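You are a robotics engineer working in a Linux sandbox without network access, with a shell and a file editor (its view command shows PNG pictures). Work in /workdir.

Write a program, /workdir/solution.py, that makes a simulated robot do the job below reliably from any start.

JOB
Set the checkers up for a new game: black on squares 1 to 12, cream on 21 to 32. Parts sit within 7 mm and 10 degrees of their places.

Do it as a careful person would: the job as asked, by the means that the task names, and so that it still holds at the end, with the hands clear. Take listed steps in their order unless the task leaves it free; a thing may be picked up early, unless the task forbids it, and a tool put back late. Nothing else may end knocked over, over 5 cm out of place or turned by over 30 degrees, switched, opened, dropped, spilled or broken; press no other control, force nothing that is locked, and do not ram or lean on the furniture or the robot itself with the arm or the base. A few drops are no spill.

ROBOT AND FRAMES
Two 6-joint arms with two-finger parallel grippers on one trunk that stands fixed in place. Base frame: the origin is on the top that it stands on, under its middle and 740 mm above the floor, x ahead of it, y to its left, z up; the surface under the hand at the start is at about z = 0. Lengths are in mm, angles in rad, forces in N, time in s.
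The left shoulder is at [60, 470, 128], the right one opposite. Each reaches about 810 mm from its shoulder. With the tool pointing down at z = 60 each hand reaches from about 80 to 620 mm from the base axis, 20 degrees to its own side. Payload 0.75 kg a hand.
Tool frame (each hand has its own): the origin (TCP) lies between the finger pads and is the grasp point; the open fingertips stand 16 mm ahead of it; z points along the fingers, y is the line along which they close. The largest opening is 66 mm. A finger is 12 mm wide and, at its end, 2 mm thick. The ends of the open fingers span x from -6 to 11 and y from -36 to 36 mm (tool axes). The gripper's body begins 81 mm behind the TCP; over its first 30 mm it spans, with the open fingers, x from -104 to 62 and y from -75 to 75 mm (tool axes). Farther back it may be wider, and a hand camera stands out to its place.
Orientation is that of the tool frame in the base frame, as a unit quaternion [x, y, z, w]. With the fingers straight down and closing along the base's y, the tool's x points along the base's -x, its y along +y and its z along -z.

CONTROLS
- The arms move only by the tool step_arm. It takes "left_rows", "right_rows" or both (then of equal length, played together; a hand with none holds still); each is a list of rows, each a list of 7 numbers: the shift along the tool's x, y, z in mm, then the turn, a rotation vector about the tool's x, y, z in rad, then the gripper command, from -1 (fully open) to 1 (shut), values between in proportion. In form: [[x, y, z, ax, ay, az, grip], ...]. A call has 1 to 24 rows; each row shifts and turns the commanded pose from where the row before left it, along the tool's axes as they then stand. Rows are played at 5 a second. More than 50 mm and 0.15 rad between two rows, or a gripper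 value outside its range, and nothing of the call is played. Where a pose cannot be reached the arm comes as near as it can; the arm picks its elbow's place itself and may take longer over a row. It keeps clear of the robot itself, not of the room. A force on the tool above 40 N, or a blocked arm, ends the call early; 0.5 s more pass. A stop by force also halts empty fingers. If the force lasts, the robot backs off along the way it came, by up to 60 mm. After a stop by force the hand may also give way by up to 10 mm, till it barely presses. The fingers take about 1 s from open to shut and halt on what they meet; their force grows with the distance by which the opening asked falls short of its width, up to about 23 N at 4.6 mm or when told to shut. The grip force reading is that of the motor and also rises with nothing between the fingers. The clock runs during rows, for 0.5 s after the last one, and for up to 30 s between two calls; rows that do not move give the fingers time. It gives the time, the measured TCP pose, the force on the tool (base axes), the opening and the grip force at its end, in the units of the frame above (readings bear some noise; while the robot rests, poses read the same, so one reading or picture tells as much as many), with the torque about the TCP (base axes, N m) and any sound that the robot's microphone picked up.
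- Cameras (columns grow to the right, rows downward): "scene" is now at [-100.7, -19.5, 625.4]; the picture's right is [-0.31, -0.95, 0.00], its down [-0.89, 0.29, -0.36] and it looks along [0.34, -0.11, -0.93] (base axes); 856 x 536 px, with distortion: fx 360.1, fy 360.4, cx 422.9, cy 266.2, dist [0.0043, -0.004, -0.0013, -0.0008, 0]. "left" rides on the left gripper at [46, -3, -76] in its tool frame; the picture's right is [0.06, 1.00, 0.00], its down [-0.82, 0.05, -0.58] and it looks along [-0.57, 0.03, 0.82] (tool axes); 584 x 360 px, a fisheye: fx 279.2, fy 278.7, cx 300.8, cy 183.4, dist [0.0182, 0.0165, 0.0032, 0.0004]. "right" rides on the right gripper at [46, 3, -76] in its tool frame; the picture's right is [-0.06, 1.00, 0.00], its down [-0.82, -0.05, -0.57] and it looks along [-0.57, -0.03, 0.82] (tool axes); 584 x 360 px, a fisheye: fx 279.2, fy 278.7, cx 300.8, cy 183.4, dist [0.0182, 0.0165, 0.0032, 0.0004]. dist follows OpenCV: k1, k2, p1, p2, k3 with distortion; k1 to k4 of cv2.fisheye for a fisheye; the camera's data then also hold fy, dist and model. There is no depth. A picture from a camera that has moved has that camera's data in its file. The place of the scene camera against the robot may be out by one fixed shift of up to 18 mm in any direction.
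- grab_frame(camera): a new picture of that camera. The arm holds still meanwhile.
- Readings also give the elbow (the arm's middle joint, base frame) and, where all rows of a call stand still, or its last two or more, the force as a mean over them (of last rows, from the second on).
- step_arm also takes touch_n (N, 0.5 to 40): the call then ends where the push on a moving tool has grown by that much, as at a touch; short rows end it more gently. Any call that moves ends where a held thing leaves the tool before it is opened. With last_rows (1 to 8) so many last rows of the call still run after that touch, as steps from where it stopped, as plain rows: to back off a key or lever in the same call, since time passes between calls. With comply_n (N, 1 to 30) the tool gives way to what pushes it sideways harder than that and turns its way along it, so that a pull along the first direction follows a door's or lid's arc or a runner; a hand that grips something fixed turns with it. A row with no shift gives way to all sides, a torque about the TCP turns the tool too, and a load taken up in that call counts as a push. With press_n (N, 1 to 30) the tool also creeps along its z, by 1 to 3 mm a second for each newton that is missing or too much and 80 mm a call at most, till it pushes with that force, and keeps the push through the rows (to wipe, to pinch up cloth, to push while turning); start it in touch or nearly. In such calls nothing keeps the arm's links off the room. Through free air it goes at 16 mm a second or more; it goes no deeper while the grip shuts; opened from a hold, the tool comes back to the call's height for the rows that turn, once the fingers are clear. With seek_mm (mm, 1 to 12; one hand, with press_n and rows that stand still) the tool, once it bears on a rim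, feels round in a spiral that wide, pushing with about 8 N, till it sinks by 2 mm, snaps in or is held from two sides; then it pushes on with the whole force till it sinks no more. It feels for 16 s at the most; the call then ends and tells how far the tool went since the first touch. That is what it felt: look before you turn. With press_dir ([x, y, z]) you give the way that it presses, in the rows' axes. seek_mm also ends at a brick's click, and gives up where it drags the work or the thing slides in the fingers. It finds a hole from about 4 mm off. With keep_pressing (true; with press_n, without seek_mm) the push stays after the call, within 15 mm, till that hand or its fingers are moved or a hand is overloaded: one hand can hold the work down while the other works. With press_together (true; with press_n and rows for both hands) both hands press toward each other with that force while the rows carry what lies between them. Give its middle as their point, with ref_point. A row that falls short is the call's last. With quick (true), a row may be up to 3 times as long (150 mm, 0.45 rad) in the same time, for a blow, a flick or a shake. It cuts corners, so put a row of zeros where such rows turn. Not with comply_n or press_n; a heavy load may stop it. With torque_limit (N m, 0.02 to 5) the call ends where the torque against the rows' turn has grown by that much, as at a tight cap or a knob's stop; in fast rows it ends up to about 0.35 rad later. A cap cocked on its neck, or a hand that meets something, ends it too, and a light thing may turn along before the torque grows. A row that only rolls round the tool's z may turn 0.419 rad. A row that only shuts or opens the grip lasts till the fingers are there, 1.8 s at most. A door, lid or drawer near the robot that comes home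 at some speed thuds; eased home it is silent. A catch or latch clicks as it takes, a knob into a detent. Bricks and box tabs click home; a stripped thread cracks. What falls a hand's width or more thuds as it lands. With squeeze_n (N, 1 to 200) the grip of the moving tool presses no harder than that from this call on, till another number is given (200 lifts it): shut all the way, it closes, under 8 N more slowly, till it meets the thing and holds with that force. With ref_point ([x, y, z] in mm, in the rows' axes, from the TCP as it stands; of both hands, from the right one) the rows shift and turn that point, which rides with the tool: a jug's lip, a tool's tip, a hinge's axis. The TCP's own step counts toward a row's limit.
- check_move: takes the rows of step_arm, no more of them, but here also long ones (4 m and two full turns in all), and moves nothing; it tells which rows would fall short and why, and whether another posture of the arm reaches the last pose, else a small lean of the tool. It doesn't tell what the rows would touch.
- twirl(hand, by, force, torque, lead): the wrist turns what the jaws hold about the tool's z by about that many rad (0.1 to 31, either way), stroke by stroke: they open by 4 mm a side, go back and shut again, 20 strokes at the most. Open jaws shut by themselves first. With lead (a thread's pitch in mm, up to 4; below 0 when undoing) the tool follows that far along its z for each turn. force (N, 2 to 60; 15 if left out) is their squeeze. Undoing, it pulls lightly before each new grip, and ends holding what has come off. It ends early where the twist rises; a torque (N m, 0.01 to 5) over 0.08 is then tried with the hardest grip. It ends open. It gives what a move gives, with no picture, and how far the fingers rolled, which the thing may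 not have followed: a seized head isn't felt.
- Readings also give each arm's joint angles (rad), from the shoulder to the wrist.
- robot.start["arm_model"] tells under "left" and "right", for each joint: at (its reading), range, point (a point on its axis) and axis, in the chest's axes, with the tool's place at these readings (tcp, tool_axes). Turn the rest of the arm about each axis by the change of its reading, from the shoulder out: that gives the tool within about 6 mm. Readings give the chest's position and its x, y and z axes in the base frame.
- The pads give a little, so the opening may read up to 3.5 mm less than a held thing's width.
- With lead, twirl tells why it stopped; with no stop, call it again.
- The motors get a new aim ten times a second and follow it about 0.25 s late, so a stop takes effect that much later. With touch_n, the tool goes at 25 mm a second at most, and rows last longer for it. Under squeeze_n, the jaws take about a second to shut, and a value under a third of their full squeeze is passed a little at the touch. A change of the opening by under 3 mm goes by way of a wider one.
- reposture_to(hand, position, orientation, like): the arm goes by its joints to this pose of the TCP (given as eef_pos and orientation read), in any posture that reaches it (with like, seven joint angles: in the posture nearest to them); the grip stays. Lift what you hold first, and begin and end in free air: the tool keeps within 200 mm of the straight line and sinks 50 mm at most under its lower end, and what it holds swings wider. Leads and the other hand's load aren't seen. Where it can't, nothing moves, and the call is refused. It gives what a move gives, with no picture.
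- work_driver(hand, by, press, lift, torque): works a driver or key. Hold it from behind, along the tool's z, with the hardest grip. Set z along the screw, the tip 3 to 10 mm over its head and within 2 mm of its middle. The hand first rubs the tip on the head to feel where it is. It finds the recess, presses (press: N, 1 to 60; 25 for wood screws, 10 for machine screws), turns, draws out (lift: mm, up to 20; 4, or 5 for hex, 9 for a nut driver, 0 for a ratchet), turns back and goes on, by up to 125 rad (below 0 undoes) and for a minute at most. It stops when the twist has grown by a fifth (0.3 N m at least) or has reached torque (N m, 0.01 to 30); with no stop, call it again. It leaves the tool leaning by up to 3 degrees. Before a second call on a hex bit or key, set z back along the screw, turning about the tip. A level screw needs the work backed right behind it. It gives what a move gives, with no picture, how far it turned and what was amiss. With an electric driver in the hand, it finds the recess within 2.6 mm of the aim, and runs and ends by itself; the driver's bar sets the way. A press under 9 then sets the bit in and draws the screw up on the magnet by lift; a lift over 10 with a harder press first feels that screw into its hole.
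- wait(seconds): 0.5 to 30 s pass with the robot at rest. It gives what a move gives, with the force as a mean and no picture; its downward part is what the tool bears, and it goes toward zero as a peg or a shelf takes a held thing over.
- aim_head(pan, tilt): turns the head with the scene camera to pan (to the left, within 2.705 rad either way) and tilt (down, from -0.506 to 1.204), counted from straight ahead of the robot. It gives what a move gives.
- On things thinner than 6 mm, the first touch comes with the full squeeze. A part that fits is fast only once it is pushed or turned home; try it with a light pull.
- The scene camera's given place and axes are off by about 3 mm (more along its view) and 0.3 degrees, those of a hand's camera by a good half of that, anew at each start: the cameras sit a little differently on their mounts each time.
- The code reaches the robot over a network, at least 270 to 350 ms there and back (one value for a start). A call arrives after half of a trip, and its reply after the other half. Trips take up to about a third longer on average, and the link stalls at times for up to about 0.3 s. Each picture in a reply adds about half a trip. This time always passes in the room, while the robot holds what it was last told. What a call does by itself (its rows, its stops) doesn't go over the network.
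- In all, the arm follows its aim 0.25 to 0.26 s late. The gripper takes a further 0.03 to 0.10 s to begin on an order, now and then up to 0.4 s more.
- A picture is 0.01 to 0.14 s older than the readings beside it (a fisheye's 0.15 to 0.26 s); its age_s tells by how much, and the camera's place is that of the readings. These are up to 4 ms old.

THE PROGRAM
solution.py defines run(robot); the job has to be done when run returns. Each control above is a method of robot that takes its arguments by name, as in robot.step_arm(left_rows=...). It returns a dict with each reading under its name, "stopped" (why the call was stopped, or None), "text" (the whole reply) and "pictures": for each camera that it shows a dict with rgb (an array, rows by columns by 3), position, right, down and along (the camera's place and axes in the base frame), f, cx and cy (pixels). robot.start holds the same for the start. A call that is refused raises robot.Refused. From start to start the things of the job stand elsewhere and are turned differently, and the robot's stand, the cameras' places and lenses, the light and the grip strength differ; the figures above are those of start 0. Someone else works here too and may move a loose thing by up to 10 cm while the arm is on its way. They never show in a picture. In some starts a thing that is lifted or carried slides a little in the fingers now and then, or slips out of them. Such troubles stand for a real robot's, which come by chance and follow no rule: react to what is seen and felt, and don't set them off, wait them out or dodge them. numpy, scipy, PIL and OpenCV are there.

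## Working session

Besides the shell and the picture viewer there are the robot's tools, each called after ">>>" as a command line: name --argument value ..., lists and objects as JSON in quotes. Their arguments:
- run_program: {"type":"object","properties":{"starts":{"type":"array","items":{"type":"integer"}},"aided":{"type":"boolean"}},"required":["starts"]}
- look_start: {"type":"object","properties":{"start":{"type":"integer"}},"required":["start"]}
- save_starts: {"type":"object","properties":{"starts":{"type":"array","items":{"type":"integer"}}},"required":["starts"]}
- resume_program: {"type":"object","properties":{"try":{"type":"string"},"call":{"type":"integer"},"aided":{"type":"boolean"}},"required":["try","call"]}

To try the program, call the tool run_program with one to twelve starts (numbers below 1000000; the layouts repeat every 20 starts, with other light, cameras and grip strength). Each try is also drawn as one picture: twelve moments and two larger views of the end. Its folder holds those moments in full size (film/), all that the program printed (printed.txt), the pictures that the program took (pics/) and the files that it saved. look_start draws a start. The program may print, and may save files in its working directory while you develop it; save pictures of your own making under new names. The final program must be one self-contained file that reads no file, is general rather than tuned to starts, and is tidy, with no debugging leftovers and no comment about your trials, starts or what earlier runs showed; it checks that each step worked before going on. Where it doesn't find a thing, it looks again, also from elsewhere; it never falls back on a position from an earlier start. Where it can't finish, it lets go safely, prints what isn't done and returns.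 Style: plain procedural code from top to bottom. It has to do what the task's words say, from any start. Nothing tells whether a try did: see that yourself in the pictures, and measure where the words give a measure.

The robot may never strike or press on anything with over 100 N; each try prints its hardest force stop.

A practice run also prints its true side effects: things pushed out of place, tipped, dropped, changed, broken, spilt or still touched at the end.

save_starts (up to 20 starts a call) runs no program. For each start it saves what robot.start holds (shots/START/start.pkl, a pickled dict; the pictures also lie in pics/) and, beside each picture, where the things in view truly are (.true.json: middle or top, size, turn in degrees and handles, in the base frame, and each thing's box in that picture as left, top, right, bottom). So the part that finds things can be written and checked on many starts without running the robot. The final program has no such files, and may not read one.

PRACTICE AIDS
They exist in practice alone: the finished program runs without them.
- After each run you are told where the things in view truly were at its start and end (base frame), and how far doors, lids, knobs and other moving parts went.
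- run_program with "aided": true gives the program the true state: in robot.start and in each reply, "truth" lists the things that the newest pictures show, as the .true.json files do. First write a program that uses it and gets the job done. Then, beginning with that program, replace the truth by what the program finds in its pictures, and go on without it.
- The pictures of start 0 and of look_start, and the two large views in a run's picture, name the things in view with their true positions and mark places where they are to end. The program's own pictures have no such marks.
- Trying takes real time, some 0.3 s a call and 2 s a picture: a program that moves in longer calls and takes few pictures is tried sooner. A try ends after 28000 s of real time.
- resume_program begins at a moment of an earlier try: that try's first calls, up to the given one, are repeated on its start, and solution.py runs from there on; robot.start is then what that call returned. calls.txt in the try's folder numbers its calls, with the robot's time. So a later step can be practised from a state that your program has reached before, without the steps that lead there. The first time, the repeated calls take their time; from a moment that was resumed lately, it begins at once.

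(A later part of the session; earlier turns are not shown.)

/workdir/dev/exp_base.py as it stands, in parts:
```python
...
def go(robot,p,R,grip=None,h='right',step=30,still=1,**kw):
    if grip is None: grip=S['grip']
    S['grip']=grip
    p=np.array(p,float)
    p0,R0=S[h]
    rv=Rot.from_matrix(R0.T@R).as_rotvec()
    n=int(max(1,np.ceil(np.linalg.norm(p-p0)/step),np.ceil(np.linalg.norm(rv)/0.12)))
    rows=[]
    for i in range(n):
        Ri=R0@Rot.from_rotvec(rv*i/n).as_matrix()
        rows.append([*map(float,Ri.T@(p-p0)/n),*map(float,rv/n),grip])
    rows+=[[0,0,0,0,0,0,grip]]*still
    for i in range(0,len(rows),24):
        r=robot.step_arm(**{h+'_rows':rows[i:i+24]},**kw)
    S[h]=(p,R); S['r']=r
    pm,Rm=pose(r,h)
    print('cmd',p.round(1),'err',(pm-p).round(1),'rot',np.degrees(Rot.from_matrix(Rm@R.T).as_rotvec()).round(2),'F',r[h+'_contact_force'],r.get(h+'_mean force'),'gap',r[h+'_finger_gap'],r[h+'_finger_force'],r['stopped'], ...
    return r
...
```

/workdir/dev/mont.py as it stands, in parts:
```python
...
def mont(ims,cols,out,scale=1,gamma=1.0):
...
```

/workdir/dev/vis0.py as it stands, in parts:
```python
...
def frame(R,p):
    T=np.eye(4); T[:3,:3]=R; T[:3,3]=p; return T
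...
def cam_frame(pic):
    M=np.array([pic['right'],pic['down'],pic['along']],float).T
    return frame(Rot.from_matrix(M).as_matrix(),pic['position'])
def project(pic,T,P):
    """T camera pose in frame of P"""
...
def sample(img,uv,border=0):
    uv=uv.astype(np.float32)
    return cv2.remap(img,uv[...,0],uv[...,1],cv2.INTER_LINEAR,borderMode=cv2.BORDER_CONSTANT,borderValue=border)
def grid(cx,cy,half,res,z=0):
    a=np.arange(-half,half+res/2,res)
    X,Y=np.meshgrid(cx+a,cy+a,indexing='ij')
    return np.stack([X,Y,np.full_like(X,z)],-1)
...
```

```bash
cd /workdir; grep -v "^cmd" runs/006_start7/printed.txt | cut -c1-150 | head -105; grep "^cmd" runs/006_start7/printed.txt | cut -c1-130 | sed -n 1,22p
```

```text
   look  tip [ -9.8  -39.94  83.5 ] d [ 3.77 -2.12  0.92] tilt [ 1.79 -0.68]
   tip [-12.33 -41.72  52.32] want [-13.88 -41.62  50.  ]
   look  tip [-12.55 -41.85  51.64] d [ 3.03 -2.19  0.62] tilt [ 0.62 -0.29]
   tip [-12.76 -42.    30.42] want [-13.88 -41.62  30.  ]
   tip [-13.46 -42.6   19.62] want [-13.88 -41.62  20.  ]
       arrived [-13.46 -42.6   19.62] [0.969, 0.059, 0.0, 2.121, 0.019, 0.983, 0.963]
       wait [-13.59 -42.8   19.22] [0.969, 0.059, 0.0, 2.121, 0.019, 0.983, 0.963]
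       wait [-13.69 -43.    18.82] [0.969, 0.059, 0.0, 2.122, 0.019, 0.983, 0.963]
       wait [-13.79 -43.14  18.52] [0.969, 0.059, 0.0, 2.122, 0.019, 0.983, 0.963]
       still [-13.89 -43.34  18.32] [0.969, 0.061, 0.0, 2.122, 0.019, 0.981, 0.963]
       close [-14.02 -43.34  18.22] [0.969, 0.061, 0.0, 2.122, 0.019, 0.981, 0.962]
       open [-14.25 -43.34  18.02] [0.969, 0.061, 0.0, 2.124, 0.021, 0.981, 0.96]
       down [-13.85 -43.04  17.72] [0.969, 0.063, 0.0, 2.124, 0.021, 0.981, 0.96]
       down [-13.95 -43.14  17.52] [0.969, 0.063, 0.0, 2.124, 0.021, 0.981, 0.96]
       down [-13.95 -43.24  17.42] [0.969, 0.063, 0.0, 2.124, 0.021, 0.979, 0.96]
       down [-13.72 -42.9   17.22] [0.969, 0.063, 0.0, 2.124, 0.021, 0.977, 0.96]
       down [-13.82 -43.1   15.72] [0.969, 0.066, 0.0, 2.126, 0.021, 0.972, 0.96]
       down [-13.92 -43.21  15.52] [0.969, 0.066, 0.0, 2.126, 0.021, 0.972, 0.96]
       down [-13.82 -43.1   14.92] [0.969, 0.068, 0.0, 2.128, 0.021, 0.969, 0.96]
       down [-13.95 -43.04  14.52] [0.969, 0.07, 0.0, 2.128, 0.021, 0.969, 0.96]
       close [-13.56 -43.1   13.42] [0.97, 0.07, 0.0, 2.131, 0.017, 0.962, 0.967]
       open [-13.79 -43.1   13.22] [0.97, 0.07, 0.0, 2.131, 0.019, 0.962, 0.967]
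       down [-13.66 -42.54  11.02] [0.97, 0.073, 0.0, 2.135, 0.019, 0.951, 0.967]
       relax [-13.76 -42.6   10.22] [0.97, 0.077, 0.0, 2.136, 0.019, 0.949, 0.967]
       close [-14.09 -42.47  10.12] [0.97, 0.077, 0.0, 2.136, 0.021, 0.949, 0.967]
       open [-14.19 -42.47  10.02] [0.97, 0.077, 0.0, 2.136, 0.021, 0.949, 0.967]
       up [-14.42 -43.01  10.02] [0.97, 0.077, 0.0, 2.136, 0.023, 0.951, 0.967]
       up [-14.85 -43.54   9.92] [0.97, 0.077, 0.0, 2.136, 0.023, 0.953, 0.967]
       up [-15.94 -45.31   9.73] [0.97, 0.077, 0.0, 2.136, 0.023, 0.963, 0.967]
       up [-16.57 -45.91  10.13] [0.97, 0.075, 0.0, 2.136, 0.023, 0.967, 0.967]
       up [-17.19 -46.48  10.33] [0.97, 0.075, 0.0, 2.136, 0.023, 0.974, 0.965]
       up [-16.92 -46.97  11.84] [0.97, 0.075, 0.0, 2.131, 0.021, 0.983, 0.965]
       up [-17.22 -47.24  13.24] [0.97, 0.072, 0.0, 2.131, 0.021, 0.988, 0.965]
       up [-17.03 -46.67  14.84] [0.97, 0.07, 0.0, 2.126, 0.021, 0.993, 0.969]
       up [-17.12 -46.97  16.34] [0.97, 0.065, 0.0, 2.126, 0.021, 0.998, 0.969]
       up [-16.93 -46.57  18.24] [0.97, 0.065, 0.0, 2.119, 0.021, 1.007, 0.969]
   tip [41.83 64.51 47.13] want [41.62 69.38 50.  ]
   look  tip [42.04 65.04 47.15] d [ 3.07 -1.63  0.71] tilt [ 0.24 -0.95]
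   tip [44.03 69.29 32.72] want [41.62 69.38 30.  ]
   tip [42.91 72.01 22.22] want [41.62 69.38 20.  ]
       arrived [42.91 72.01 22.22] [1.007, 0.417, 0.0, 1.576, 0.019, 1.169, 1.009]
       wait [42.71 71.71 21.82] [1.007, 0.419, 0.0, 1.576, 0.019, 1.169, 1.009]
       wait [42.51 71.37 21.32] [1.007, 0.419, 0.0, 1.578, 0.019, 1.169, 1.009]
       wait [42.38 71.27 20.92] [1.007, 0.419, 0.0, 1.578, 0.019, 1.169, 1.009]
       still [41.88 71.34 20.62] [1.007, 0.419, 0.0, 1.578, 0.019, 1.169, 1.009]
       close [41.78 71.34 20.52] [1.009, 0.419, 0.0, 1.578, 0.019, 1.169, 1.009]
       open [41.62 70.97 19.32] [1.009, 0.422, 0.0, 1.578, 0.021, 1.171, 1.009]
       down [41.62 70.97 19.22] [1.009, 0.422, 0.0, 1.578, 0.021, 1.171, 1.009]
       down [41.62 70.97 19.12] [1.009, 0.422, 0.0, 1.578, 0.021, 1.171, 1.009]
       down [41.72 70.67 18.82] [1.009, 0.424, 0.0, 1.578, 0.021, 1.169, 1.009]
       down [41.85 70.91 18.42] [1.009, 0.424, 0.0, 1.58, 0.021, 1.168, 1.009]
       down [41.52 71.2  18.22] [1.009, 0.424, 0.0, 1.58, 0.021, 1.166, 1.009]
       down [41.42 71.07 17.72] [1.009, 0.424, 0.0, 1.58, 0.021, 1.166, 1.009]
       down [41.52 70.87 17.62] [1.009, 0.424, 0.0, 1.581, 0.021, 1.166, 1.009]
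       down [41.85 71.34 16.92] [1.009, 0.426, 0.0, 1.583, 0.021, 1.161, 1.009]
       close [41.65 71.24 16.62] [1.009, 0.426, 0.0, 1.583, 0.021, 1.161, 1.009]
       open [41.11 71.37 16.32] [1.012, 0.426, 0.0, 1.583, 0.017, 1.161, 1.016]
       down [41.44 71.8  13.22] [1.012, 0.429, 0.0, 1.588, 0.016, 1.148, 1.016]
       relax [41.31 71.7  12.92] [1.012, 0.431, 0.0, 1.588, 0.016, 1.148, 1.016]
       close [41.11 71.7  12.82] [1.012, 0.431, 0.0, 1.588, 0.017, 1.148, 1.016]
       open [40.91 71.9  12.82] [1.012, 0.431, 0.0, 1.588, 0.017, 1.148, 1.016]
       up [40.55 70.93 12.52] [1.012, 0.431, 0.0, 1.588, 0.017, 1.152, 1.016]
       up [40.12 70.4  12.52] [1.012, 0.431, 0.0, 1.588, 0.017, 1.155, 1.016]
       up [39.59 69.83 12.53] [1.012, 0.431, 0.0, 1.588, 0.017, 1.161, 1.016]
       up [39.37 69.07 13.03] [1.012, 0.431, 0.0, 1.587, 0.017, 1.166, 1.016]
       up [39.17 68.83 13.23] [1.012, 0.431, 0.0, 1.585, 0.017, 1.169, 1.016]
       up [38.74 68.1  13.53] [1.012, 0.431, 0.0, 1.585, 0.017, 1.175, 1.016]
       up [38.94 68.4  14.53] [1.012, 0.431, 0.0, 1.581, 0.017, 1.176, 1.016]
       up [39.03 69.   15.33] [1.012, 0.431, 0.0, 1.58, 0.017, 1.18, 1.016]
       up [38.7  68.7  15.63] [1.012, 0.431, 0.0, 1.578, 0.017, 1.182, 1.016]
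       up [38.38 67.5  15.94] [1.012, 0.431, 0.0, 1.578, 0.017, 1.189, 1.016]
   tip [-69.26  67.31  41.83] want [-69.38  69.38  50.  ]
   look  tip [-69.6   68.91  41.75] d [ 2.54 -0.25  0.64] tilt [ 0.04 -1.5 ]
   tip [-69.5   69.54  36.74] want [-69.38  69.38  30.  ]
   tip [-69.27  70.17  22.04] want [-69.38  69.38  20.  ]
       arrived [-69.27  70.17  22.04] [1.244, 0.271, 0.0, 1.81, 0.021, 1.079, 1.237]
       wait [-69.47  69.84  21.54] [1.244, 0.271, 0.0, 1.812, 0.021, 1.079, 1.237]
       wait [-69.37  69.54  21.44] [1.244, 0.271, 0.0, 1.812, 0.021, 1.079, 1.237]
       wait [-69.47  69.21  21.04] [1.244, 0.271, 0.0, 1.813, 0.021, 1.079, 1.237]
       still [-69.77  69.3   20.44] [1.244, 0.272, 0.0, 1.813, 0.023, 1.079, 1.237]
       close [-69.44  69.47  19.74] [1.244, 0.272, 0.0, 1.817, 0.023, 1.07, 1.237]
       open [-69.53  69.24  19.64] [1.244, 0.272, 0.0, 1.817, 0.023, 1.072, 1.237]
       down [-69.53  69.14  19.54] [1.244, 0.272, 0.0, 1.817, 0.023, 1.072, 1.237]
       down [-69.53  69.04  19.54] [1.244, 0.272, 0.0, 1.817, 0.023, 1.072, 1.237]
       down [-69.86  69.    19.04] [1.244, 0.274, 0.0, 1.817, 0.023, 1.072, 1.237]
       down [-69.76  69.    18.84] [1.244, 0.274, 0.0, 1.817, 0.023, 1.072, 1.237]
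       down [-69.76  68.9   18.74] [1.244, 0.274, 0.0, 1.817, 0.023, 1.072, 1.237]
       down [-69.54  69.47  18.54] [1.244, 0.274, 0.0, 1.817, 0.023, 1.068, 1.237]
       down [-69.63  69.24  18.24] [1.244, 0.274, 0.0, 1.819, 0.023, 1.068, 1.237]
       down [-69.54  69.47  18.04] [1.244, 0.276, 0.0, 1.819, 0.023, 1.066, 1.237]
       close [-69.46  69.04  17.14] [1.244, 0.276, 0.0, 1.819, 0.023, 1.066, 1.237]
       open [-69.24  69.5   16.34] [1.244, 0.276, 0.0, 1.822, 0.023, 1.058, 1.237]
       down [-68.6   69.77  13.74] [1.243, 0.279, 0.0, 1.829, 0.023, 1.044, 1.234]
       relax [-68.6   69.47  13.54] [1.243, 0.279, 0.0, 1.829, 0.023, 1.044, 1.234]
       close [-68.6   69.24  13.34] [1.243, 0.279, 0.0, 1.829, 0.023, 1.045, 1.234]
       open [-68.9   69.24  13.24] [1.243, 0.279, 0.0, 1.831, 0.023, 1.045, 1.234]
       up [-69.03  68.67  13.14] [1.243, 0.279, 0.0, 1.831, 0.023, 1.047, 1.234]
       up [-69.22  67.44  13.04] [1.243, 0.279, 0.0, 1.831, 0.023, 1.052, 1.234]
       up [-69.68  66.34  13.24] [1.243, 0.279, 0.0, 1.831, 0.023, 1.059, 1.234]
       up [-69.88  65.81  13.44] [1.243, 0.279, 0.0, 1.829, 0.023, 1.063, 1.234]
       up [-70.01  65.14  13.95] [1.243, 0.279, 0.0, 1.829, 0.023, 1.066, 1.234]
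       up [-70.2   64.81  14.25] [1.243, 0.279, 0.0, 1.827, 0.023, 1.07, 1.234]
       up [-70.43  64.34  14.65] [1.243, 0.278, 0.0, 1.826, 0.023, 1.075, 1.234]
       up [-70.24  64.85  15.95] [1.243, 0.278, 0.0, 1.822, 0.023, 1.079, 1.234]
       up [-70.16  64.38  16.35] [1.243, 0.278, 0.0, 1.82, 0.023, 1.084, 1.234]
cmd [ 240. -200.  120.] err [-0.1 -2.8 -3.4] rot [-0.8   0.23  0.11] F [-2.8, -4.8, -0.6] None gap 65.7 0.0 None 3.2 []
cmd [ 236.9 -204.2   83.1] err [ 1.4 -0.   2.3] rot [-0.32 -0.54  0.14] F [0.5, 0.4, 3.6] None gap 36.1 0.0 None 5.4 []
cmd [ 236.1 -204.    61.1] err [ 2.5 -0.4  2.7] rot [-0.32 -0.54  0.02] F [-0.7, 1.6, 3.8] None gap 36.1 0.1 None 7.7 []
cmd [ 235.  -203.6   50.6] err [ 2.9 -1.4  2.4] rot [-0.32 -0.54  0.02] F [0.7, 1.2, 2.9] None gap 36.1 0.1 None 9.3 []
cmd [ 235.  -203.6   50.6] err [ 2.5 -2.1  1.1] rot [-0.44 -0.43  0.02] F [0.9, -0.3, 1.0] [0.02, 0.09, 2.2] gap 36.1 0.1 None 16.
cmd [ 235.  -203.6   50.6] err [ 2.4 -2.1  1. ] rot [-0.43 -0.31  0.14] F [0.4, -1.4, 2.1] [-0.63, -0.5, 1.5] gap 21.1 0.0 None 18
cmd [ 235.  -203.6   50.6] err [ 2.2 -2.1  0.8] rot [-0.43 -0.2   0.14] F [-1.4, -0.5, 3.0] [-1.03, -0.86, 1.56] gap 36.2 0.1 None
cmd [ 235.  -203.6   50. ] err [ 2.6 -1.8  1.1] rot [-0.43 -0.2   0.14] F [-0.7, 0.3, 2.4] None gap 36.2 0.1 None 20.3 []
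cmd [ 235.  -203.6   49.4] err [ 2.5 -1.9  1.5] rot [-0.43 -0.2   0.14] F [0.3, 0.1, 1.6] None gap 36.2 0.1 None 21.4 []
cmd [ 235.  -203.6   48.8] err [ 2.5 -2.   2. ] rot [-0.43 -0.2   0.14] F [0.5, -0.1, 2.2] None gap 36.2 0.2 None 22.5 []
cmd [ 235.  -203.6   48.2] err [ 2.7 -1.7  2.4] rot [-0.32 -0.31  0.14] F [-0.5, 0.0, 3.4] None gap 36.2 0.1 None 23.5 []
cmd [ 235.  -203.6   47.6] err [ 2.6 -1.9  1.5] rot [-0.32 -0.31  0.14] F [0.1, -0.1, 3.1] None gap 36.2 0.1 None 24.6 []
cmd [ 235.  -203.6   47. ] err [ 2.5 -2.   1.9] rot [-0.32 -0.31  0.14] F [0.7, 0.1, 3.0] None gap 36.2 0.2 None 25.7 []
cmd [ 235.  -203.6   46.4] err [ 2.6 -1.9  1.9] rot [-0.32 -0.31  0.14] F [1.2, 0.4, 2.1] None gap 36.2 0.1 None 26.7 []
cmd [ 235.  -203.6   45.8] err [ 2.5 -1.8  2.1] rot [-0.43 -0.2   0.14] F [-0.1, -0.2, 2.3] None gap 36.2 0.0 None 27.8 []
cmd [ 235.  -203.6   45.8] err [ 2.8 -1.9  1. ] rot [-0.32 -0.54  0.02] F [1.3, 2.1, 1.5] [0.7, 0.84, 2.19] gap 21.3 0.1 None 29.0
cmd [ 235.  -203.6   45.8] err [ 2.6 -1.9  0.8] rot [-0.32 -0.43 -0.09] F [-0.1, -0.7, 1.3] [0.05, 0.27, 1.79] gap 36.1 0.1 None 3
cmd [ 235.  -203.6   41.8] err [ 2.7 -1.4  2.6] rot [-0.09 -0.54 -0.1 ] F [0.7, 0.0, 2.7] None gap 36.1 0.1 None 31.9 []
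cmd [ 235.  -203.6   43.8] err [ 2.6 -1.4 -0.2] rot [-0.32 -0.54 -0.09] F [-0.5, -1.3, 0.9] None gap 36.1 0.1 None 33.0 []
cmd [ 235.  -203.6   43.8] err [ 2.3 -1.3 -0.3] rot [-0.21 -0.43 -0.09] F [0.9, 0.2, 2.2] [-0.1, -0.3, 1.28] gap 21.1 0.1 None 34.
cmd [ 235.  -203.6   43.8] err [ 2.2 -1.3 -0.4] rot [-0.21 -0.43 -0.21] F [-0.2, -0.2, 0.9] [-0.33, -0.58, 0.33] gap 36.1 0.1 None
cmd [ 235.  -203.6   45.3] err [ 2.  -1.8 -1.9] rot [-0.33 -0.32 -0.21] F [1.1, 2.7, -0.3] None gap 36.1 0.1 None 36.6 []
```

```bash
cd /workdir; python3 - <<'E'
import sys; sys.path.insert(0,'dev')
from vis0 import *; from mont import *
import pickle
L=pickle.load(open('runs/004_start11/log.pkl','rb'))
ims=[]
for k in (13,14,15,16,17,18):
    l=L[k]; pic=l['pic']; s=l['r']; gap=s['right_finger_gap']
    tool=frame(Rot.from_quat(s['right_orientation']).as_matrix(),s['right_eef_pos'])
    X=np.linalg.inv(tool)@cam_frame(pic)
    G=grid(-70,0,150,0.5,16)
    im=sample(pic['rgb'][...,::-1].copy(),project(pic,X,G))
    im=(255*(im/255.)**0.5).astype(np.uint8)
    x=G[...,0]; w=np.abs(G[...,1])-gap/2
    m=(x<13-0.2*w)&(w>-3+np.maximum(0,-x-3)*(0.03+gap*0.0064))
    e=cv2.morphologyEx(m.astype(np.uint8),cv2.MORPH_GRADIENT,np.ones((2,2)))
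    im[e>0]=(0,0,255)
    ims.append(im[::-1])
mont(ims,3,'/tmp/a.png')
E
```

```text
(no output)
```

View /tmp/a.png

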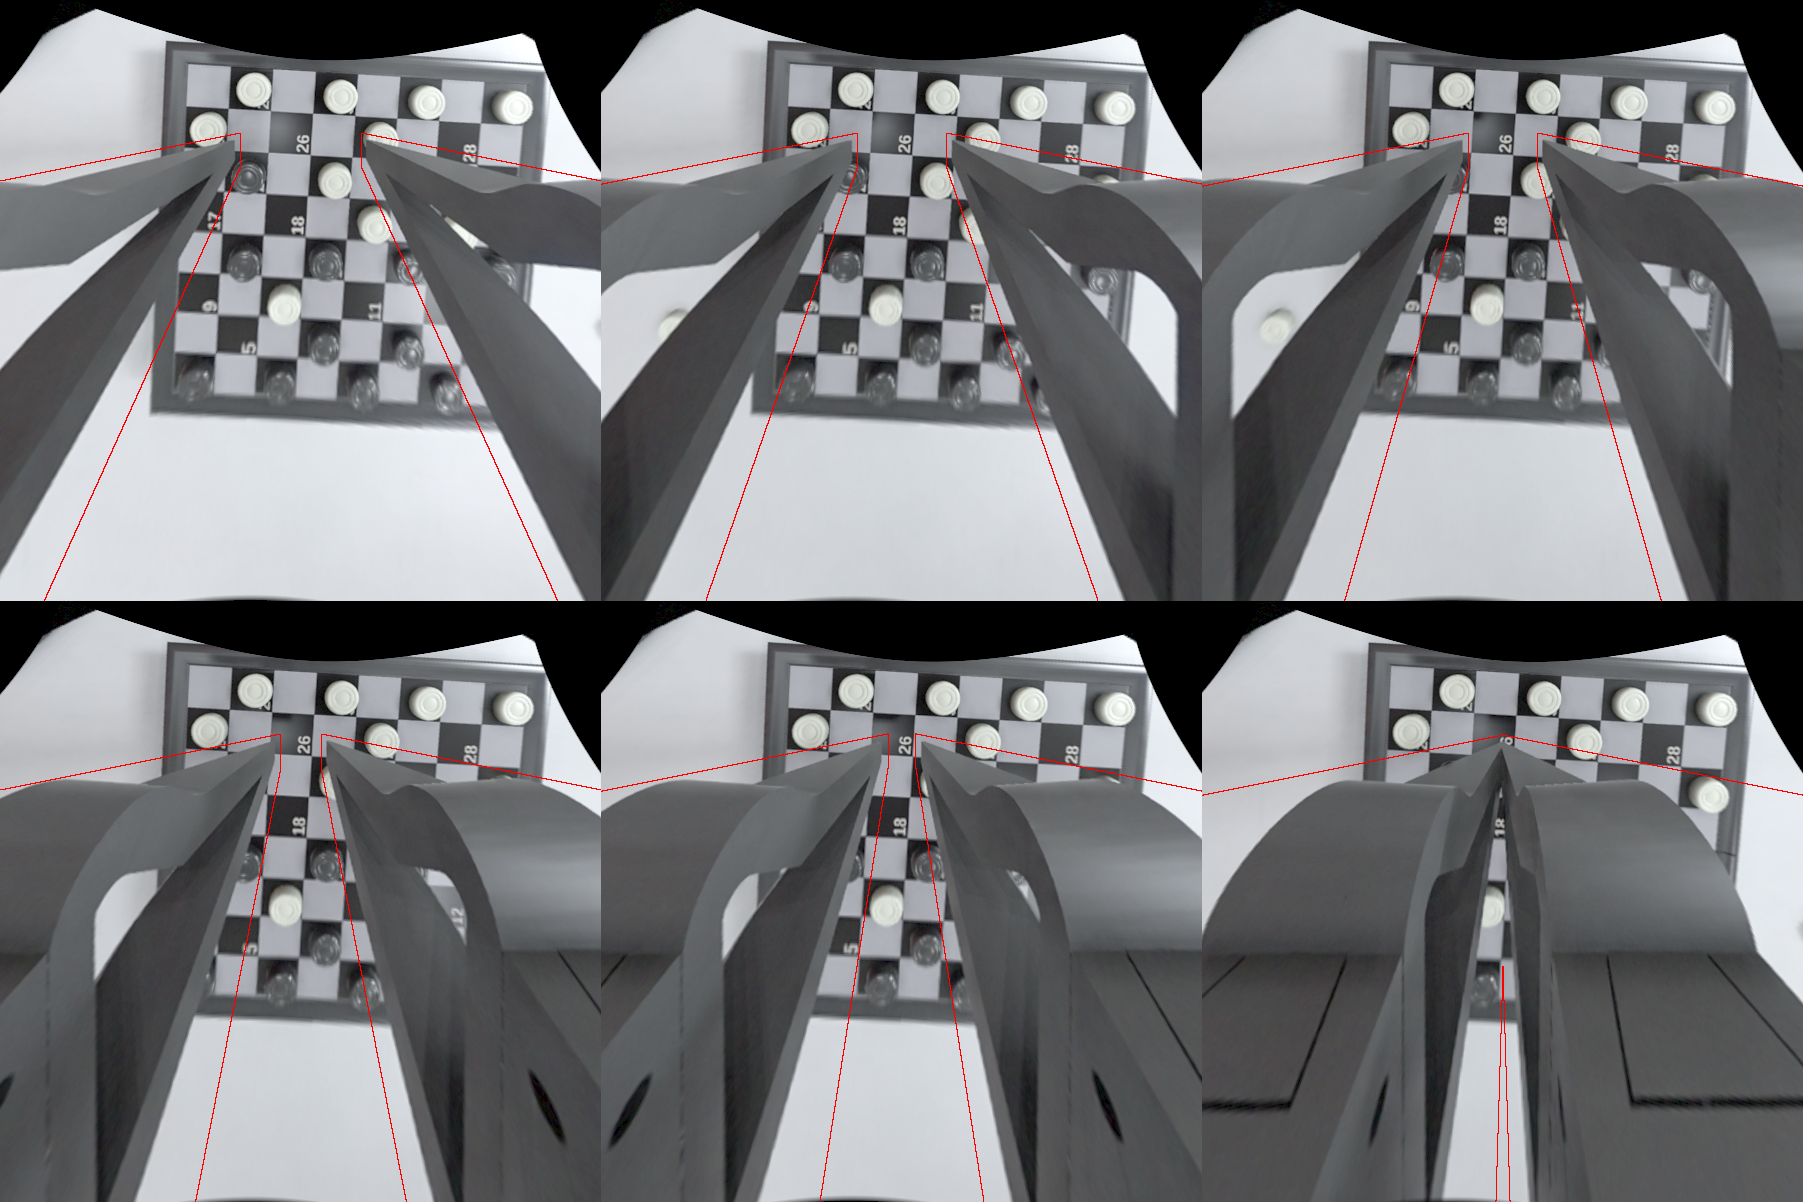

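```bash
cd /workdir; cat > dev/a_geom.py <<'E'
"""Set the checkers up for a new game: black on squares 1 to 12, cream on 21 to 32.

The head camera finds the board. From then on the board's own grid tells, in every hand
picture, where the fingers truly are; the arm's readings only bridge the way between pictures.

Board frame: origin in the middle of the playing surface, x toward squares 1 to 4, z up.
Pinch frame: the tool's axes, with the origin midway between the ends of the fingers.
Poses are 4 x 4 matrices, lengths are in mm.
"""
from types import SimpleNamespace

import cv2
import numpy as np
from scipy.optimize import least_squares, linear_sum_assignment
from scipy.spatial.transform import Rotation

SQUARE = 27.75
FIELD = 4 * SQUARE              # half the width of the playing field
BOARD = 125.0                   # half the width of the board with its frame
BOARD_HEIGHT = 18.0
MAN_RADIUS = 10.5
MAN_HEIGHT = 5.5
HOMES = {"black": range(1, 13), "cream": range(21, 33)}

PINCH = np.array([4.0, 0.0, 16.0])      # the pinch point in the tool frame
PAD = 5.0                       # half the width of a finger's end
FULL_GAP = 66.0


# ---------------------------------------------------------------- geometry

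def frame(axes, origin):
    pose = np.eye(4)
    pose[:3, :3], pose[:3, 3] = axes, origin
    return pose


def transform(pose, points):
    return np.asarray(points) @ pose[:3, :3].T + pose[:3, 3]


def turn(yaw):
    return Rotation.from_euler("z", yaw).as_matrix()


def yaw_of(pose):
    return np.arctan2(pose[1, 0], pose[0, 0])


def wrap(angle):
    return (angle + np.pi) % (2 * np.pi) - np.pi


def apart(a, b):
    return np.linalg.norm(np.asarray(a)[..., :2] - np.asarray(b)[..., :2], axis=-1)


def square_centre(number):
    row, k = divmod(number - 1, 4)
    return SQUARE * np.array([3.5 - row, 2 * k + row % 2 - 3.5])


def is_dark(points):
    return np.floor(points[..., :2] / SQUARE).sum(-1) % 2 == 1


def patch(centre, z, reach, pitch):
    """A level square raster of points; rows run along x, columns along y."""
    n = int(np.ceil(reach / pitch))
    steps = pitch * np.arange(-n, n + 1)
    x, y = np.meshgrid(centre[0] + steps, centre[1] + steps, indexing="ij")
    return np.stack([x, y, np.full_like(x, z)], -1)


# ---------------------------------------------------------------- pictures

def camera_pose(picture):
    axes = np.array([picture["right"], picture["down"], picture["along"]], float).T
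    return frame(Rotation.from_matrix(axes).as_matrix(), picture["position"])


def make_view(picture, pose, mount=None, gap=None):
    """A picture with its camera's pose; mount is a hand camera's pose in the pinch frame."""
    rgb = picture["rgb"].astype(np.float32)
    return SimpleNamespace(picture=picture, rgb=rgb, grey=rgb.mean(2), pose=pose, mount=mount, gap=gap)


def sample(view, image, points):
    """The image's values at a raster of points, and which of the points are in plain sight."""
    picture, k = view.picture, view.picture["dist"]
    rays = (points - view.pose[:3, 3]) @ view.pose[:3, :3]
    x, y = (rays[..., i] / np.maximum(rays[..., 2], 1e-3) for i in (0, 1))
    r2 = np.minimum(x * x + y * y, 4.0) + 1e-12
    if picture["model"] == "fisheye":
        t = np.arctan(np.sqrt(r2))
        scale = t * (1 + k[0] * t ** 2 + k[1] * t ** 4 + k[2] * t ** 6 + k[3] * t ** 8) / np.sqrt(r2)
        u, v = x * scale, y * scale
    else:
        scale = 1 + k[0] * r2 + k[1] * r2 ** 2 + k[4] * r2 ** 3
        u = x * scale + 2 * k[2] * x * y + k[3] * (r2 + 2 * x * x)
        v = y * scale + 2 * k[3] * x * y + k[2] * (r2 + 2 * y * y)
    u = (picture["f"] * u + picture["cx"]).astype(np.float32)
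    v = (picture["fy"] * v + picture["cy"]).astype(np.float32)
    values = cv2.remap(image, u, v, cv2.INTER_CUBIC, borderMode=cv2.BORDER_REPLICATE)
    seen = (r2 < 2.6) & (u > 1) & (v > 1) & (u < image.shape[1] - 2) & (v < image.shape[0] - 2)
    if view.mount is not None:
        rays = rays @ view.mount[:3, :3].T
        hit = view.mount[:3, 3] - rays * view.mount[2, 3] / np.maximum(rays[..., 2:], 1e-3)
        ahead, beside = -hit[..., 0], np.abs(hit[..., 1]) - view.gap / 2
        seen &= ((ahead < 0.2 * beside - PAD - 3) |
                 (beside < np.maximum(ahead - PAD, 0) * (0.04 + 0.0064 * view.gap) - 1.5))
    return values, seen


# ---------------------------------------------------------------- finding the board

def search_grid(view, reach, yaws):
    """The pose at which the 49 inner corners of the grid show best, and the share that show."""
    pitch = SQUARE / 12
    grey, seen = sample(view, view.grey, patch((0, 0), 0, reach + 1.5 * FIELD, pitch))
    level = np.log(np.maximum(cv2.GaussianBlur(grey, (0, 0), 0.5), 0) + 10)
    middle, n = len(level) // 2, int(reach / pitch)
    distance = apart(patch((0, 0), 0, n, 1), (0, 0)) * pitch
    best = (-np.inf, None)
    for yaw in yaws:
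        warp = cv2.getRotationMatrix2D((middle, middle), -np.degrees(yaw), 1)
        img = cv2.warpAffine(level, warp, level.shape)
        ok = cv2.erode(cv2.warpAffine(seen.astype(np.float32), warp, level.shape), np.ones((5, 5)))[2:-2, 2:-2] > 0.9
        diagonals = (img[:-4, :-4], img[4:, 4:]), (img[:-4, 4:], img[4:, :-4])
        corner = [ok * (np.clip((np.minimum(*light) - sum(dark) / 2) / 0.5, 0, 1) - 0.4)
                  for light, dark in (diagonals, diagonals[::-1])]
        total = np.zeros(distance.shape, np.float32)
        for i in range(-3, 4):
            for j in range(-3, 4):
                row, col = middle - 2 - n + 12 * i, middle - 2 - n + 12 * j
                total += corner[(i + j) % 2][row:row + 2 * n + 1, col:col + 2 * n + 1]
        total = cv2.GaussianBlur(total, (0, 0), 1.2) - 0.1 * distance / reach
        i, j = np.unravel_index(total.argmax(), total.shape)
        if total[i, j] > best[0]:
            best = (total[i, j], frame(turn(yaw), turn(yaw) @ [(i - n) * pitch, (j - n) * pitch, 0]))
    return best[1], best[0] / (0.6 * 49)


def grid_edges():
    """Points on the edges between squares, with their normals from dark to light."""
    along = [(j + t) * SQUARE for j in range(-4, 4) for t in (0.15, 0.5, 0.85)]
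    across = np.array([[i * SQUARE, a, 0] for i in range(-3, 4) for a in along])
    points = np.vstack([across, across[:, [1, 0, 2]]])
    normals = np.repeat(np.eye(3)[:2], len(across), 0)
    normals[is_dark(points + normals)] *= -1
    return points, normals


def fit_grid(view, stiffness):
    """Adjust the view's pose till the grid lies on the edges in the picture; count the edges that fit.

    stiffness holds the camera's tilt to what was expected.
    """
    points, normals = grid_edges()
    expected = view.pose[2, :3].copy()
    for reach in (8, 5, 3, 1.5):
        pitch = max(reach / 10, 0.25)
        offsets = np.arange(-reach - 1.5, reach + 1.6, pitch)
        profile, seen = sample(view, view.grey, points[:, None] + offsets[:, None] * normals[:, None])
        slope = cv2.GaussianBlur(np.gradient(profile, axis=1), (0, 0), sigmaX=0.7 / pitch, sigmaY=0.01)
        k = slope[:, 1:-1].argmax(1) + 1
        before, peak, after = (slope[np.arange(len(k)), k + d] for d in (-1, 0, 1))
        offset = offsets[k] + pitch * np.clip((before - after) / np.minimum(before - 2 * peak + after, -1e-6) / 2, -1, 1)
        use = seen.all(1) & (np.abs(offset) < reach)
        if use.sum() < 12:
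            return 0, len(points)
        use &= peak > 0.3 * np.percentile(peak[use], 70)
        rays = (points + offset[:, None] * normals - view.pose[:3, 3])[use] @ view.pose[:3, :3]

        def adjusted(x):
            return frame(Rotation.from_rotvec(x[3:] / 200).as_matrix() @ view.pose[:3, :3], view.pose[:3, 3] + x[:3])

        def misfit(x):
            pose = adjusted(x)
            ways = rays @ pose[:3, :3].T
            hits = pose[:3, 3] - ways * pose[2, 3] / ways[:, 2:]
            off = ((hits - points[use]) * normals[use]).sum(1)
            return np.append(off / np.sqrt(1 + (4 * off / reach) ** 2) , stiffness * (pose[2, :3] - expected))

        fit = least_squares(misfit, np.zeros(6), max_nfev=30)
        view.pose = adjusted(fit.x)
    return int((np.abs(fit.fun[:-3]) < 0.3).sum()), int(seen.all(1).sum())
E
cat > dev/t2.py <<'E'
import sys,time; sys.path.insert(0,'dev')
from a_geom import *; from mont import *
import pickle, json
np.set_printoptions(suppress=True,precision=2,linewidth=200)
ims=[]
for i in range(20):
    s=pickle.load(open(f'shots/{i}/start.pkl','rb'))
    t=np.array([x['centre'] for x in json.load(open(f'shots/{i}/pics/000_scene.true.json'))['things']])
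    true=(t[0]+t[10])/2
    pic=s['pictures']['scene']
    t0=time.time()
    B0=frame(np.eye(3),[300,0,18])
    v=make_view(pic,np.linalg.inv(B0)@camera_pose(pic))
    G,sc=search_grid(v,450,np.radians(np.arange(-90,90,4)))
    v.pose=np.linalg.inv(G)@v.pose
    B1=B0@G
    n=fit_grid(v,2000)
    B=camera_pose(pic)@np.linalg.inv(v.pose)
    print(i,'%.2f'%sc,n,B1[:3,3]-true,B[:3,3]-true,np.degrees(yaw_of(B1)),np.degrees(yaw_of(B)).round(2),np.degrees(B[:2,2]),'%.1fs'%(time.time()-t0))
    im,_=sample(v,pic['rgb'][...,::-1].copy(),patch((-20,50),-15,240,1.35))
    ims.append(im[::-1,::-1])
mont(ims,5,'/tmp/a.png')
E
python3 dev/t2.py
```

```text
0 0.53 (217, 336) [ 10.81 -20.    -3.  ] [ 12.42 -20.9   -7.5 ] -89.99999999999999 -89.83 [-0.  0.] 2.7s
1 0.59 (223, 336) [29.31 -6.12 -3.  ] [30.57 -5.99 -5.73] -89.99999999999999 -90.17 [-0. -0.] 1.4s
2 0.55 (200, 336) [25.56 10.06 -3.  ] [ 32.63   8.55 -12.39] -89.99999999999999 -90.17 [-0. -0.] 0.9s
3 0.56 (198, 336) [31.63 10.06 -3.  ] [ 37.37   7.16 -13.54] -89.99999999999999 -89.93 [-0. -0.] 1.1s
4 0.51 (236, 336) [27.    5.44 -3.  ] [ 34.74   1.75 -16.49] -89.99999999999999 -89.99 [-0. -0.] 1.0s
5 0.54 (220, 336) [ -5.37 -31.56  -3.  ] [  1.31 -35.76 -15.56] -89.99999999999999 -89.9 [-0. -0.] 0.8s
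6 0.52 (248, 336) [20.06  7.75 -3.  ] [ 26.57   4.89 -14.75] -89.99999999999999 -89.77 [-0.  0.] 0.8s
7 0.57 (236, 336) [29.31 -7.   -3.  ] [ 34.38  -9.46 -10.85] -89.99999999999999 -89.79 [-0. -0.] 1.5s
8 0.54 (216, 336) [31.63 -8.44 -3.  ] [ 36.6  -10.55 -11.54] -89.99999999999999 -90.0 [-0. -0.] 0.8s
9 0.56 (241, 336) [27.   -8.44 -3.  ] [29.72 -9.69 -5.65] -89.99999999999999 -90.23 [-0. -0.] 0.8s
10 0.49 (200, 336) [ 17.75 -13.06  -3.  ] [ 23.55 -15.21 -15.27] -89.99999999999999 -90.04 [-0. -0.] 0.6s
11 0.53 (221, 336) [-12.31 -26.94  -3.  ] [ -5.5  -31.59 -15.97] -89.99999999999999 -89.89 [-0. -0.] 0.6s
12 0.50 (219, 336) [24.69  6.88 -3.  ] [ 33.34   2.85 -17.31] -89.99999999999999 -89.77 [-0.  0.] 1.0s
13 0.59 (247, 336) [29.31 -8.44 -3.  ] [33.67 -8.93 -9.74] -89.99999999999999 -89.92 [-0. -0.] 0.8s
14 0.56 (207, 336) [-12.31 -20.    -3.  ] [ -9.8  -22.57  -9.25] -89.99999999999999 -90.02 [-0. -0.] 0.9s
15 0.52 (249, 336) [10.81 -6.12 -3.  ] [ 19.12  -7.84 -15.88] -89.99999999999999 -90.02 [-0. -0.] 0.7s
16 0.55 (221, 336) [ 24.13 -10.75  -3.  ] [ 30.24 -11.97 -12.58] -89.99999999999999 -90.13 [-0. -0.] 0.8s
17 0.58 (234, 336) [22.38 -6.12 -3.  ] [25.26 -7.37 -8.5 ] -89.99999999999999 -90.07 [-0. -0.] 1.1s
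18 0.49 (216, 336) [13.13 -6.12 -3.  ] [ 20.02  -9.94 -16.31] -89.99999999999999 -89.99 [ 0. -0.] 0.8s
19 0.55 (223, 336) [29.31  0.81 -3.  ] [ 35.23  -0.94 -12.63] -89.99999999999999 -89.79 [-0. -0.] 0.6s
```

View /tmp/a.png

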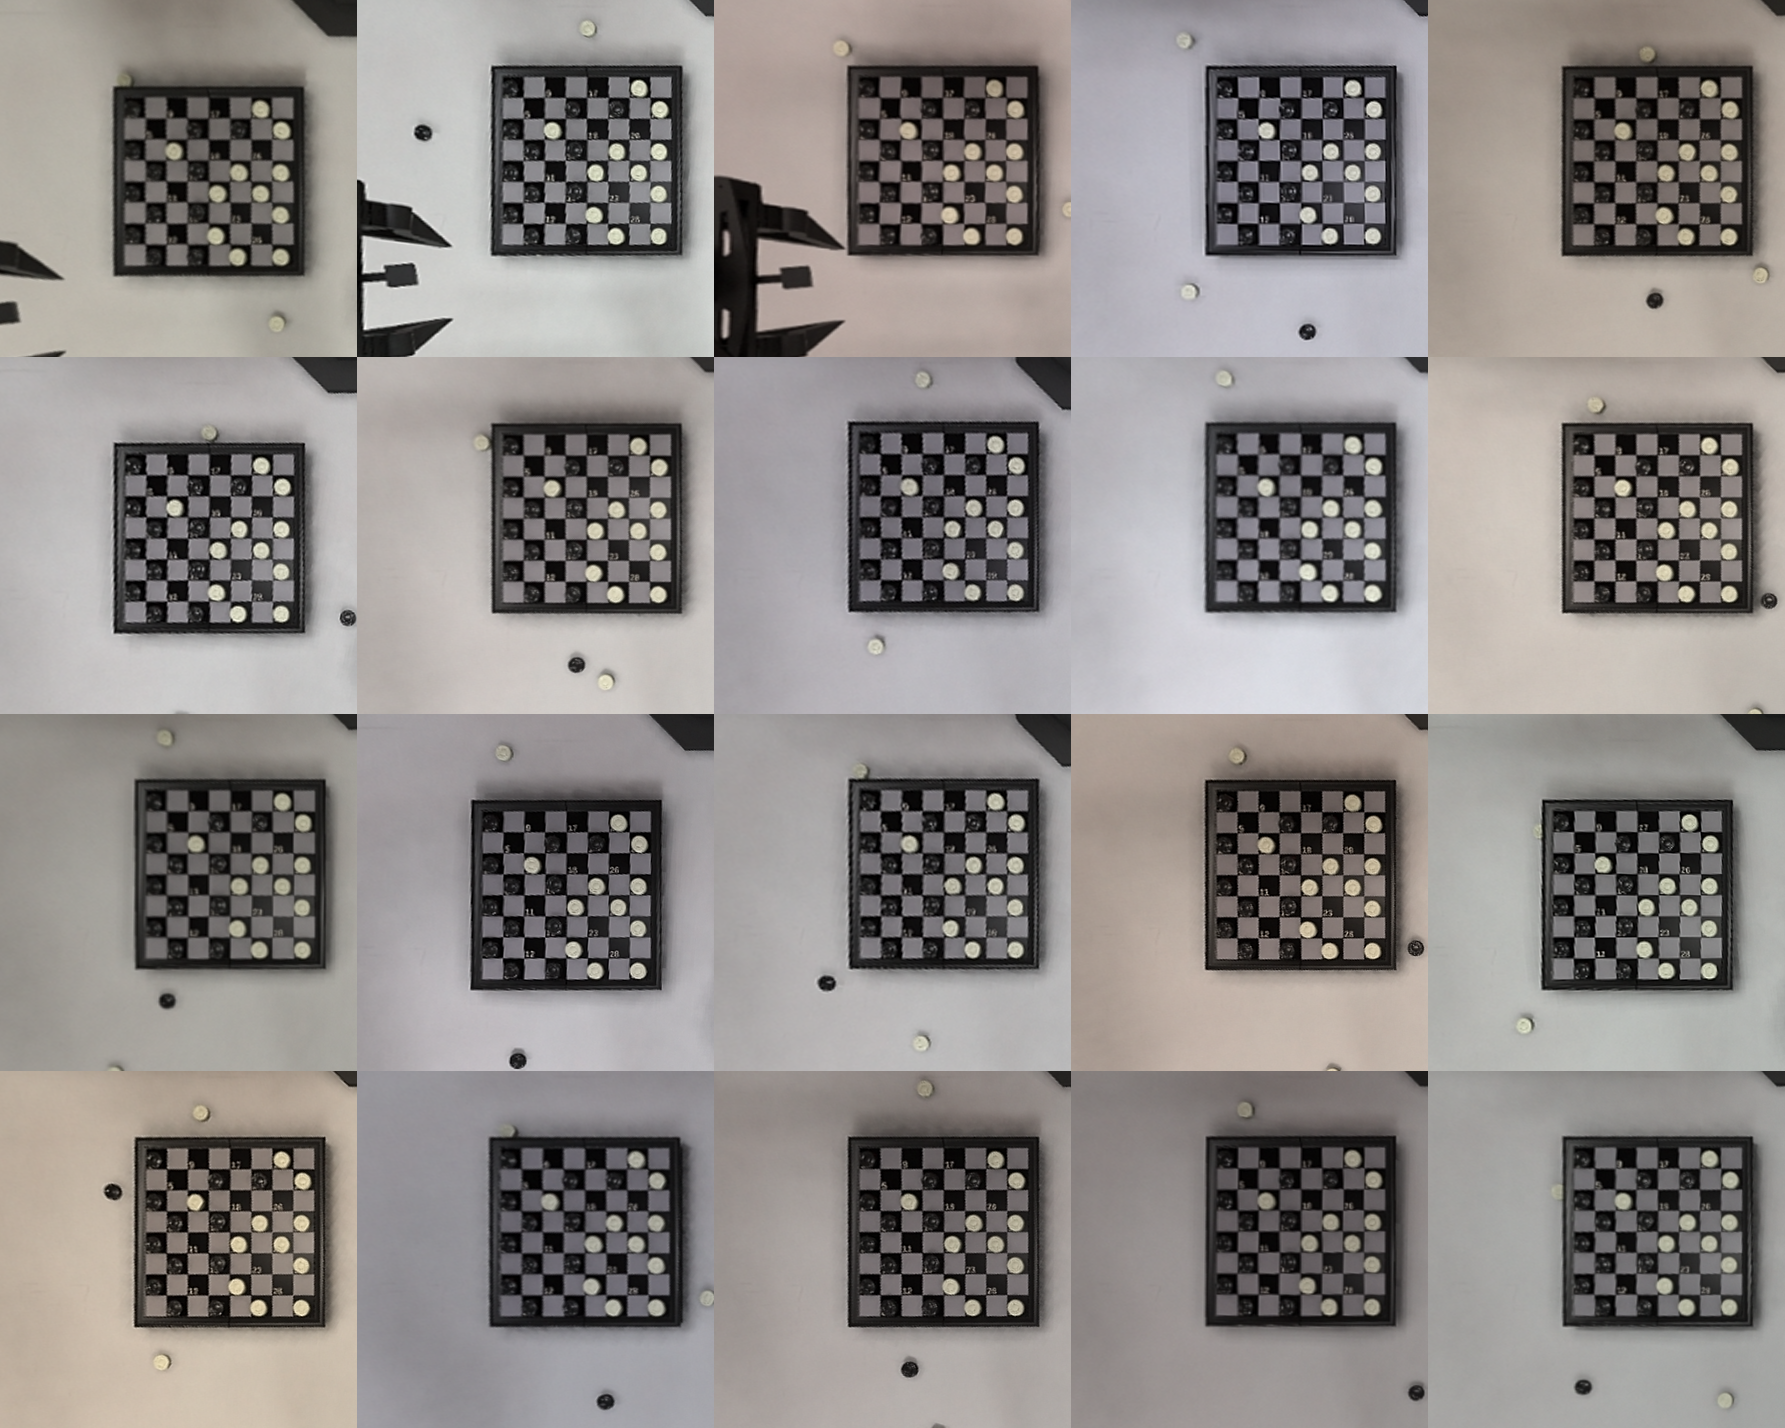

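```bash
cd /workdir; cat >> dev/a_geom.py <<'E'


def lock_on(view, reach, yaws, stiffness):
    """Find the board within reach of where the view expects it; False if it does not show."""
    expected = view.pose
    found, _ = search_grid(view, reach, yaws)
    view.pose = np.linalg.inv(found) @ view.pose
    fit_grid(view, stiffness)
    found, share = search_grid(view, 2.2 * SQUARE, [0, np.pi / 2] if np.ptp(yaws) > 1 else [0])
    found[:3, 3] = SQUARE * np.round(found[:3, 3] / SQUARE)
    view.pose = np.linalg.inv(found) @ view.pose
    fitting, in_sight = fit_grid(view, stiffness)
    view.quality = (round(float(share), 2), fitting, in_sight)
    if fitting >= max(25, 0.35 * in_sight):
        return True
    view.pose = expected
    return False
E
cat > dev/t2.py <<'E'
import sys,time; sys.path.insert(0,'dev')
from a_geom import *; from mont import *
import pickle, json
np.set_printoptions(suppress=True,precision=2,linewidth=200)
ims=[]
for i in range(20):
    s=pickle.load(open(f'shots/{i}/start.pkl','rb'))
    t=np.array([x['centre'] for x in json.load(open(f'shots/{i}/pics/000_scene.true.json'))['things']])
    true=(t[0]+t[10])/2-[0,0,3]
    pic=s['pictures']['scene']
    t0=time.time()
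    B0=frame(np.eye(3),[300,0,18])
    v=make_view(pic,np.linalg.inv(B0)@camera_pose(pic))
    ok=lock_on(v,450,np.radians(np.arange(-90,90,2.5)+1),2000)
    B=camera_pose(pic)@np.linalg.inv(v.pose)
    print(i,ok,v.quality,B[:3,3]-true,np.degrees(yaw_of(B)).round(2),np.degrees(B[:2,2]),'%.1fs'%(time.time()-t0))
    im,_=sample(v,pic['rgb'][...,::-1].copy(),patch((-20,40),-15,260,1.46))
    ims.append(im[::-1,::-1])
mont(ims,5,'/tmp/a.png')
E
python3 dev/t2.py
```

```text
0 True (0.66, 231, 336) [12.68  6.67 -5.18] 0.16 [-0. -0.] 3.1s
1 True (0.65, 238, 336) [ 2.87 -5.96 -2.85] -0.14 [-0. -0.] 1.5s
2 True (0.66, 220, 336) [ 4.94  8.57 -9.63] -0.15 [-0. -0.] 1.2s
3 True (0.63, 212, 336) [  9.53   7.13 -10.49] 0.08 [-0. -0.] 1.2s
4 True (0.67, 261, 336) [  6.88   1.76 -13.32] 0.02 [-0. -0.] 0.9s
5 True (0.65, 239, 336) [  1.04  -7.91 -12.14] 0.09 [-0. -0.] 1.3s
6 True (0.66, 279, 336) [ -1.22   4.81 -11.6 ] 0.22 [-0.  0.] 1.6s
7 True (0.66, 254, 336) [ 6.53 -9.5  -7.66] 0.21 [-0. -0.] 1.0s
8 True (0.64, 227, 336) [  8.71 -10.51  -8.45] 0.01 [-0. -0.] 1.0s
9 True (0.66, 272, 336) [ 1.72 -9.51 -2.31] -0.24 [-0.01 -0.  ] 1.1s
10 True (0.61, 221, 336) [ -4.27 -15.18 -12.15] -0.01 [-0. -0.] 1.0s
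11 True (0.66, 243, 336) [ -5.73  -3.79 -12.66] 0.11 [-0. -0.] 0.9s
12 True (0.65, 244, 336) [  5.78   2.67 -14.55] 0.2 [-0.  0.] 0.9s
13 True (0.65, 280, 336) [ 5.52 -8.85 -6.23] 0.07 [-0.01 -0.  ] 1.0s
14 True (0.64, 229, 336) [-9.99  5.31 -5.74] -0.03 [-0. -0.] 0.9s
15 True (0.65, 273, 336) [ -8.72  -7.81 -12.74] -0.02 [-0.   -0.01] 1.5s
16 True (0.69, 239, 336) [  2.56 -11.93  -9.75] -0.13 [-0.01 -0.  ] 0.9s
17 True (0.66, 271, 336) [-3.13 -7.11 -4.56] -0.07 [-0.01 -0.  ] 1.0s
18 True (0.65, 232, 336) [ -7.96  -9.85 -12.78] 0.1 [ 0. -0.] 0.9s
19 True (0.64, 246, 336) [ 7.48 -1.05 -9.66] 0.22 [-0. -0.] 1.2s
```

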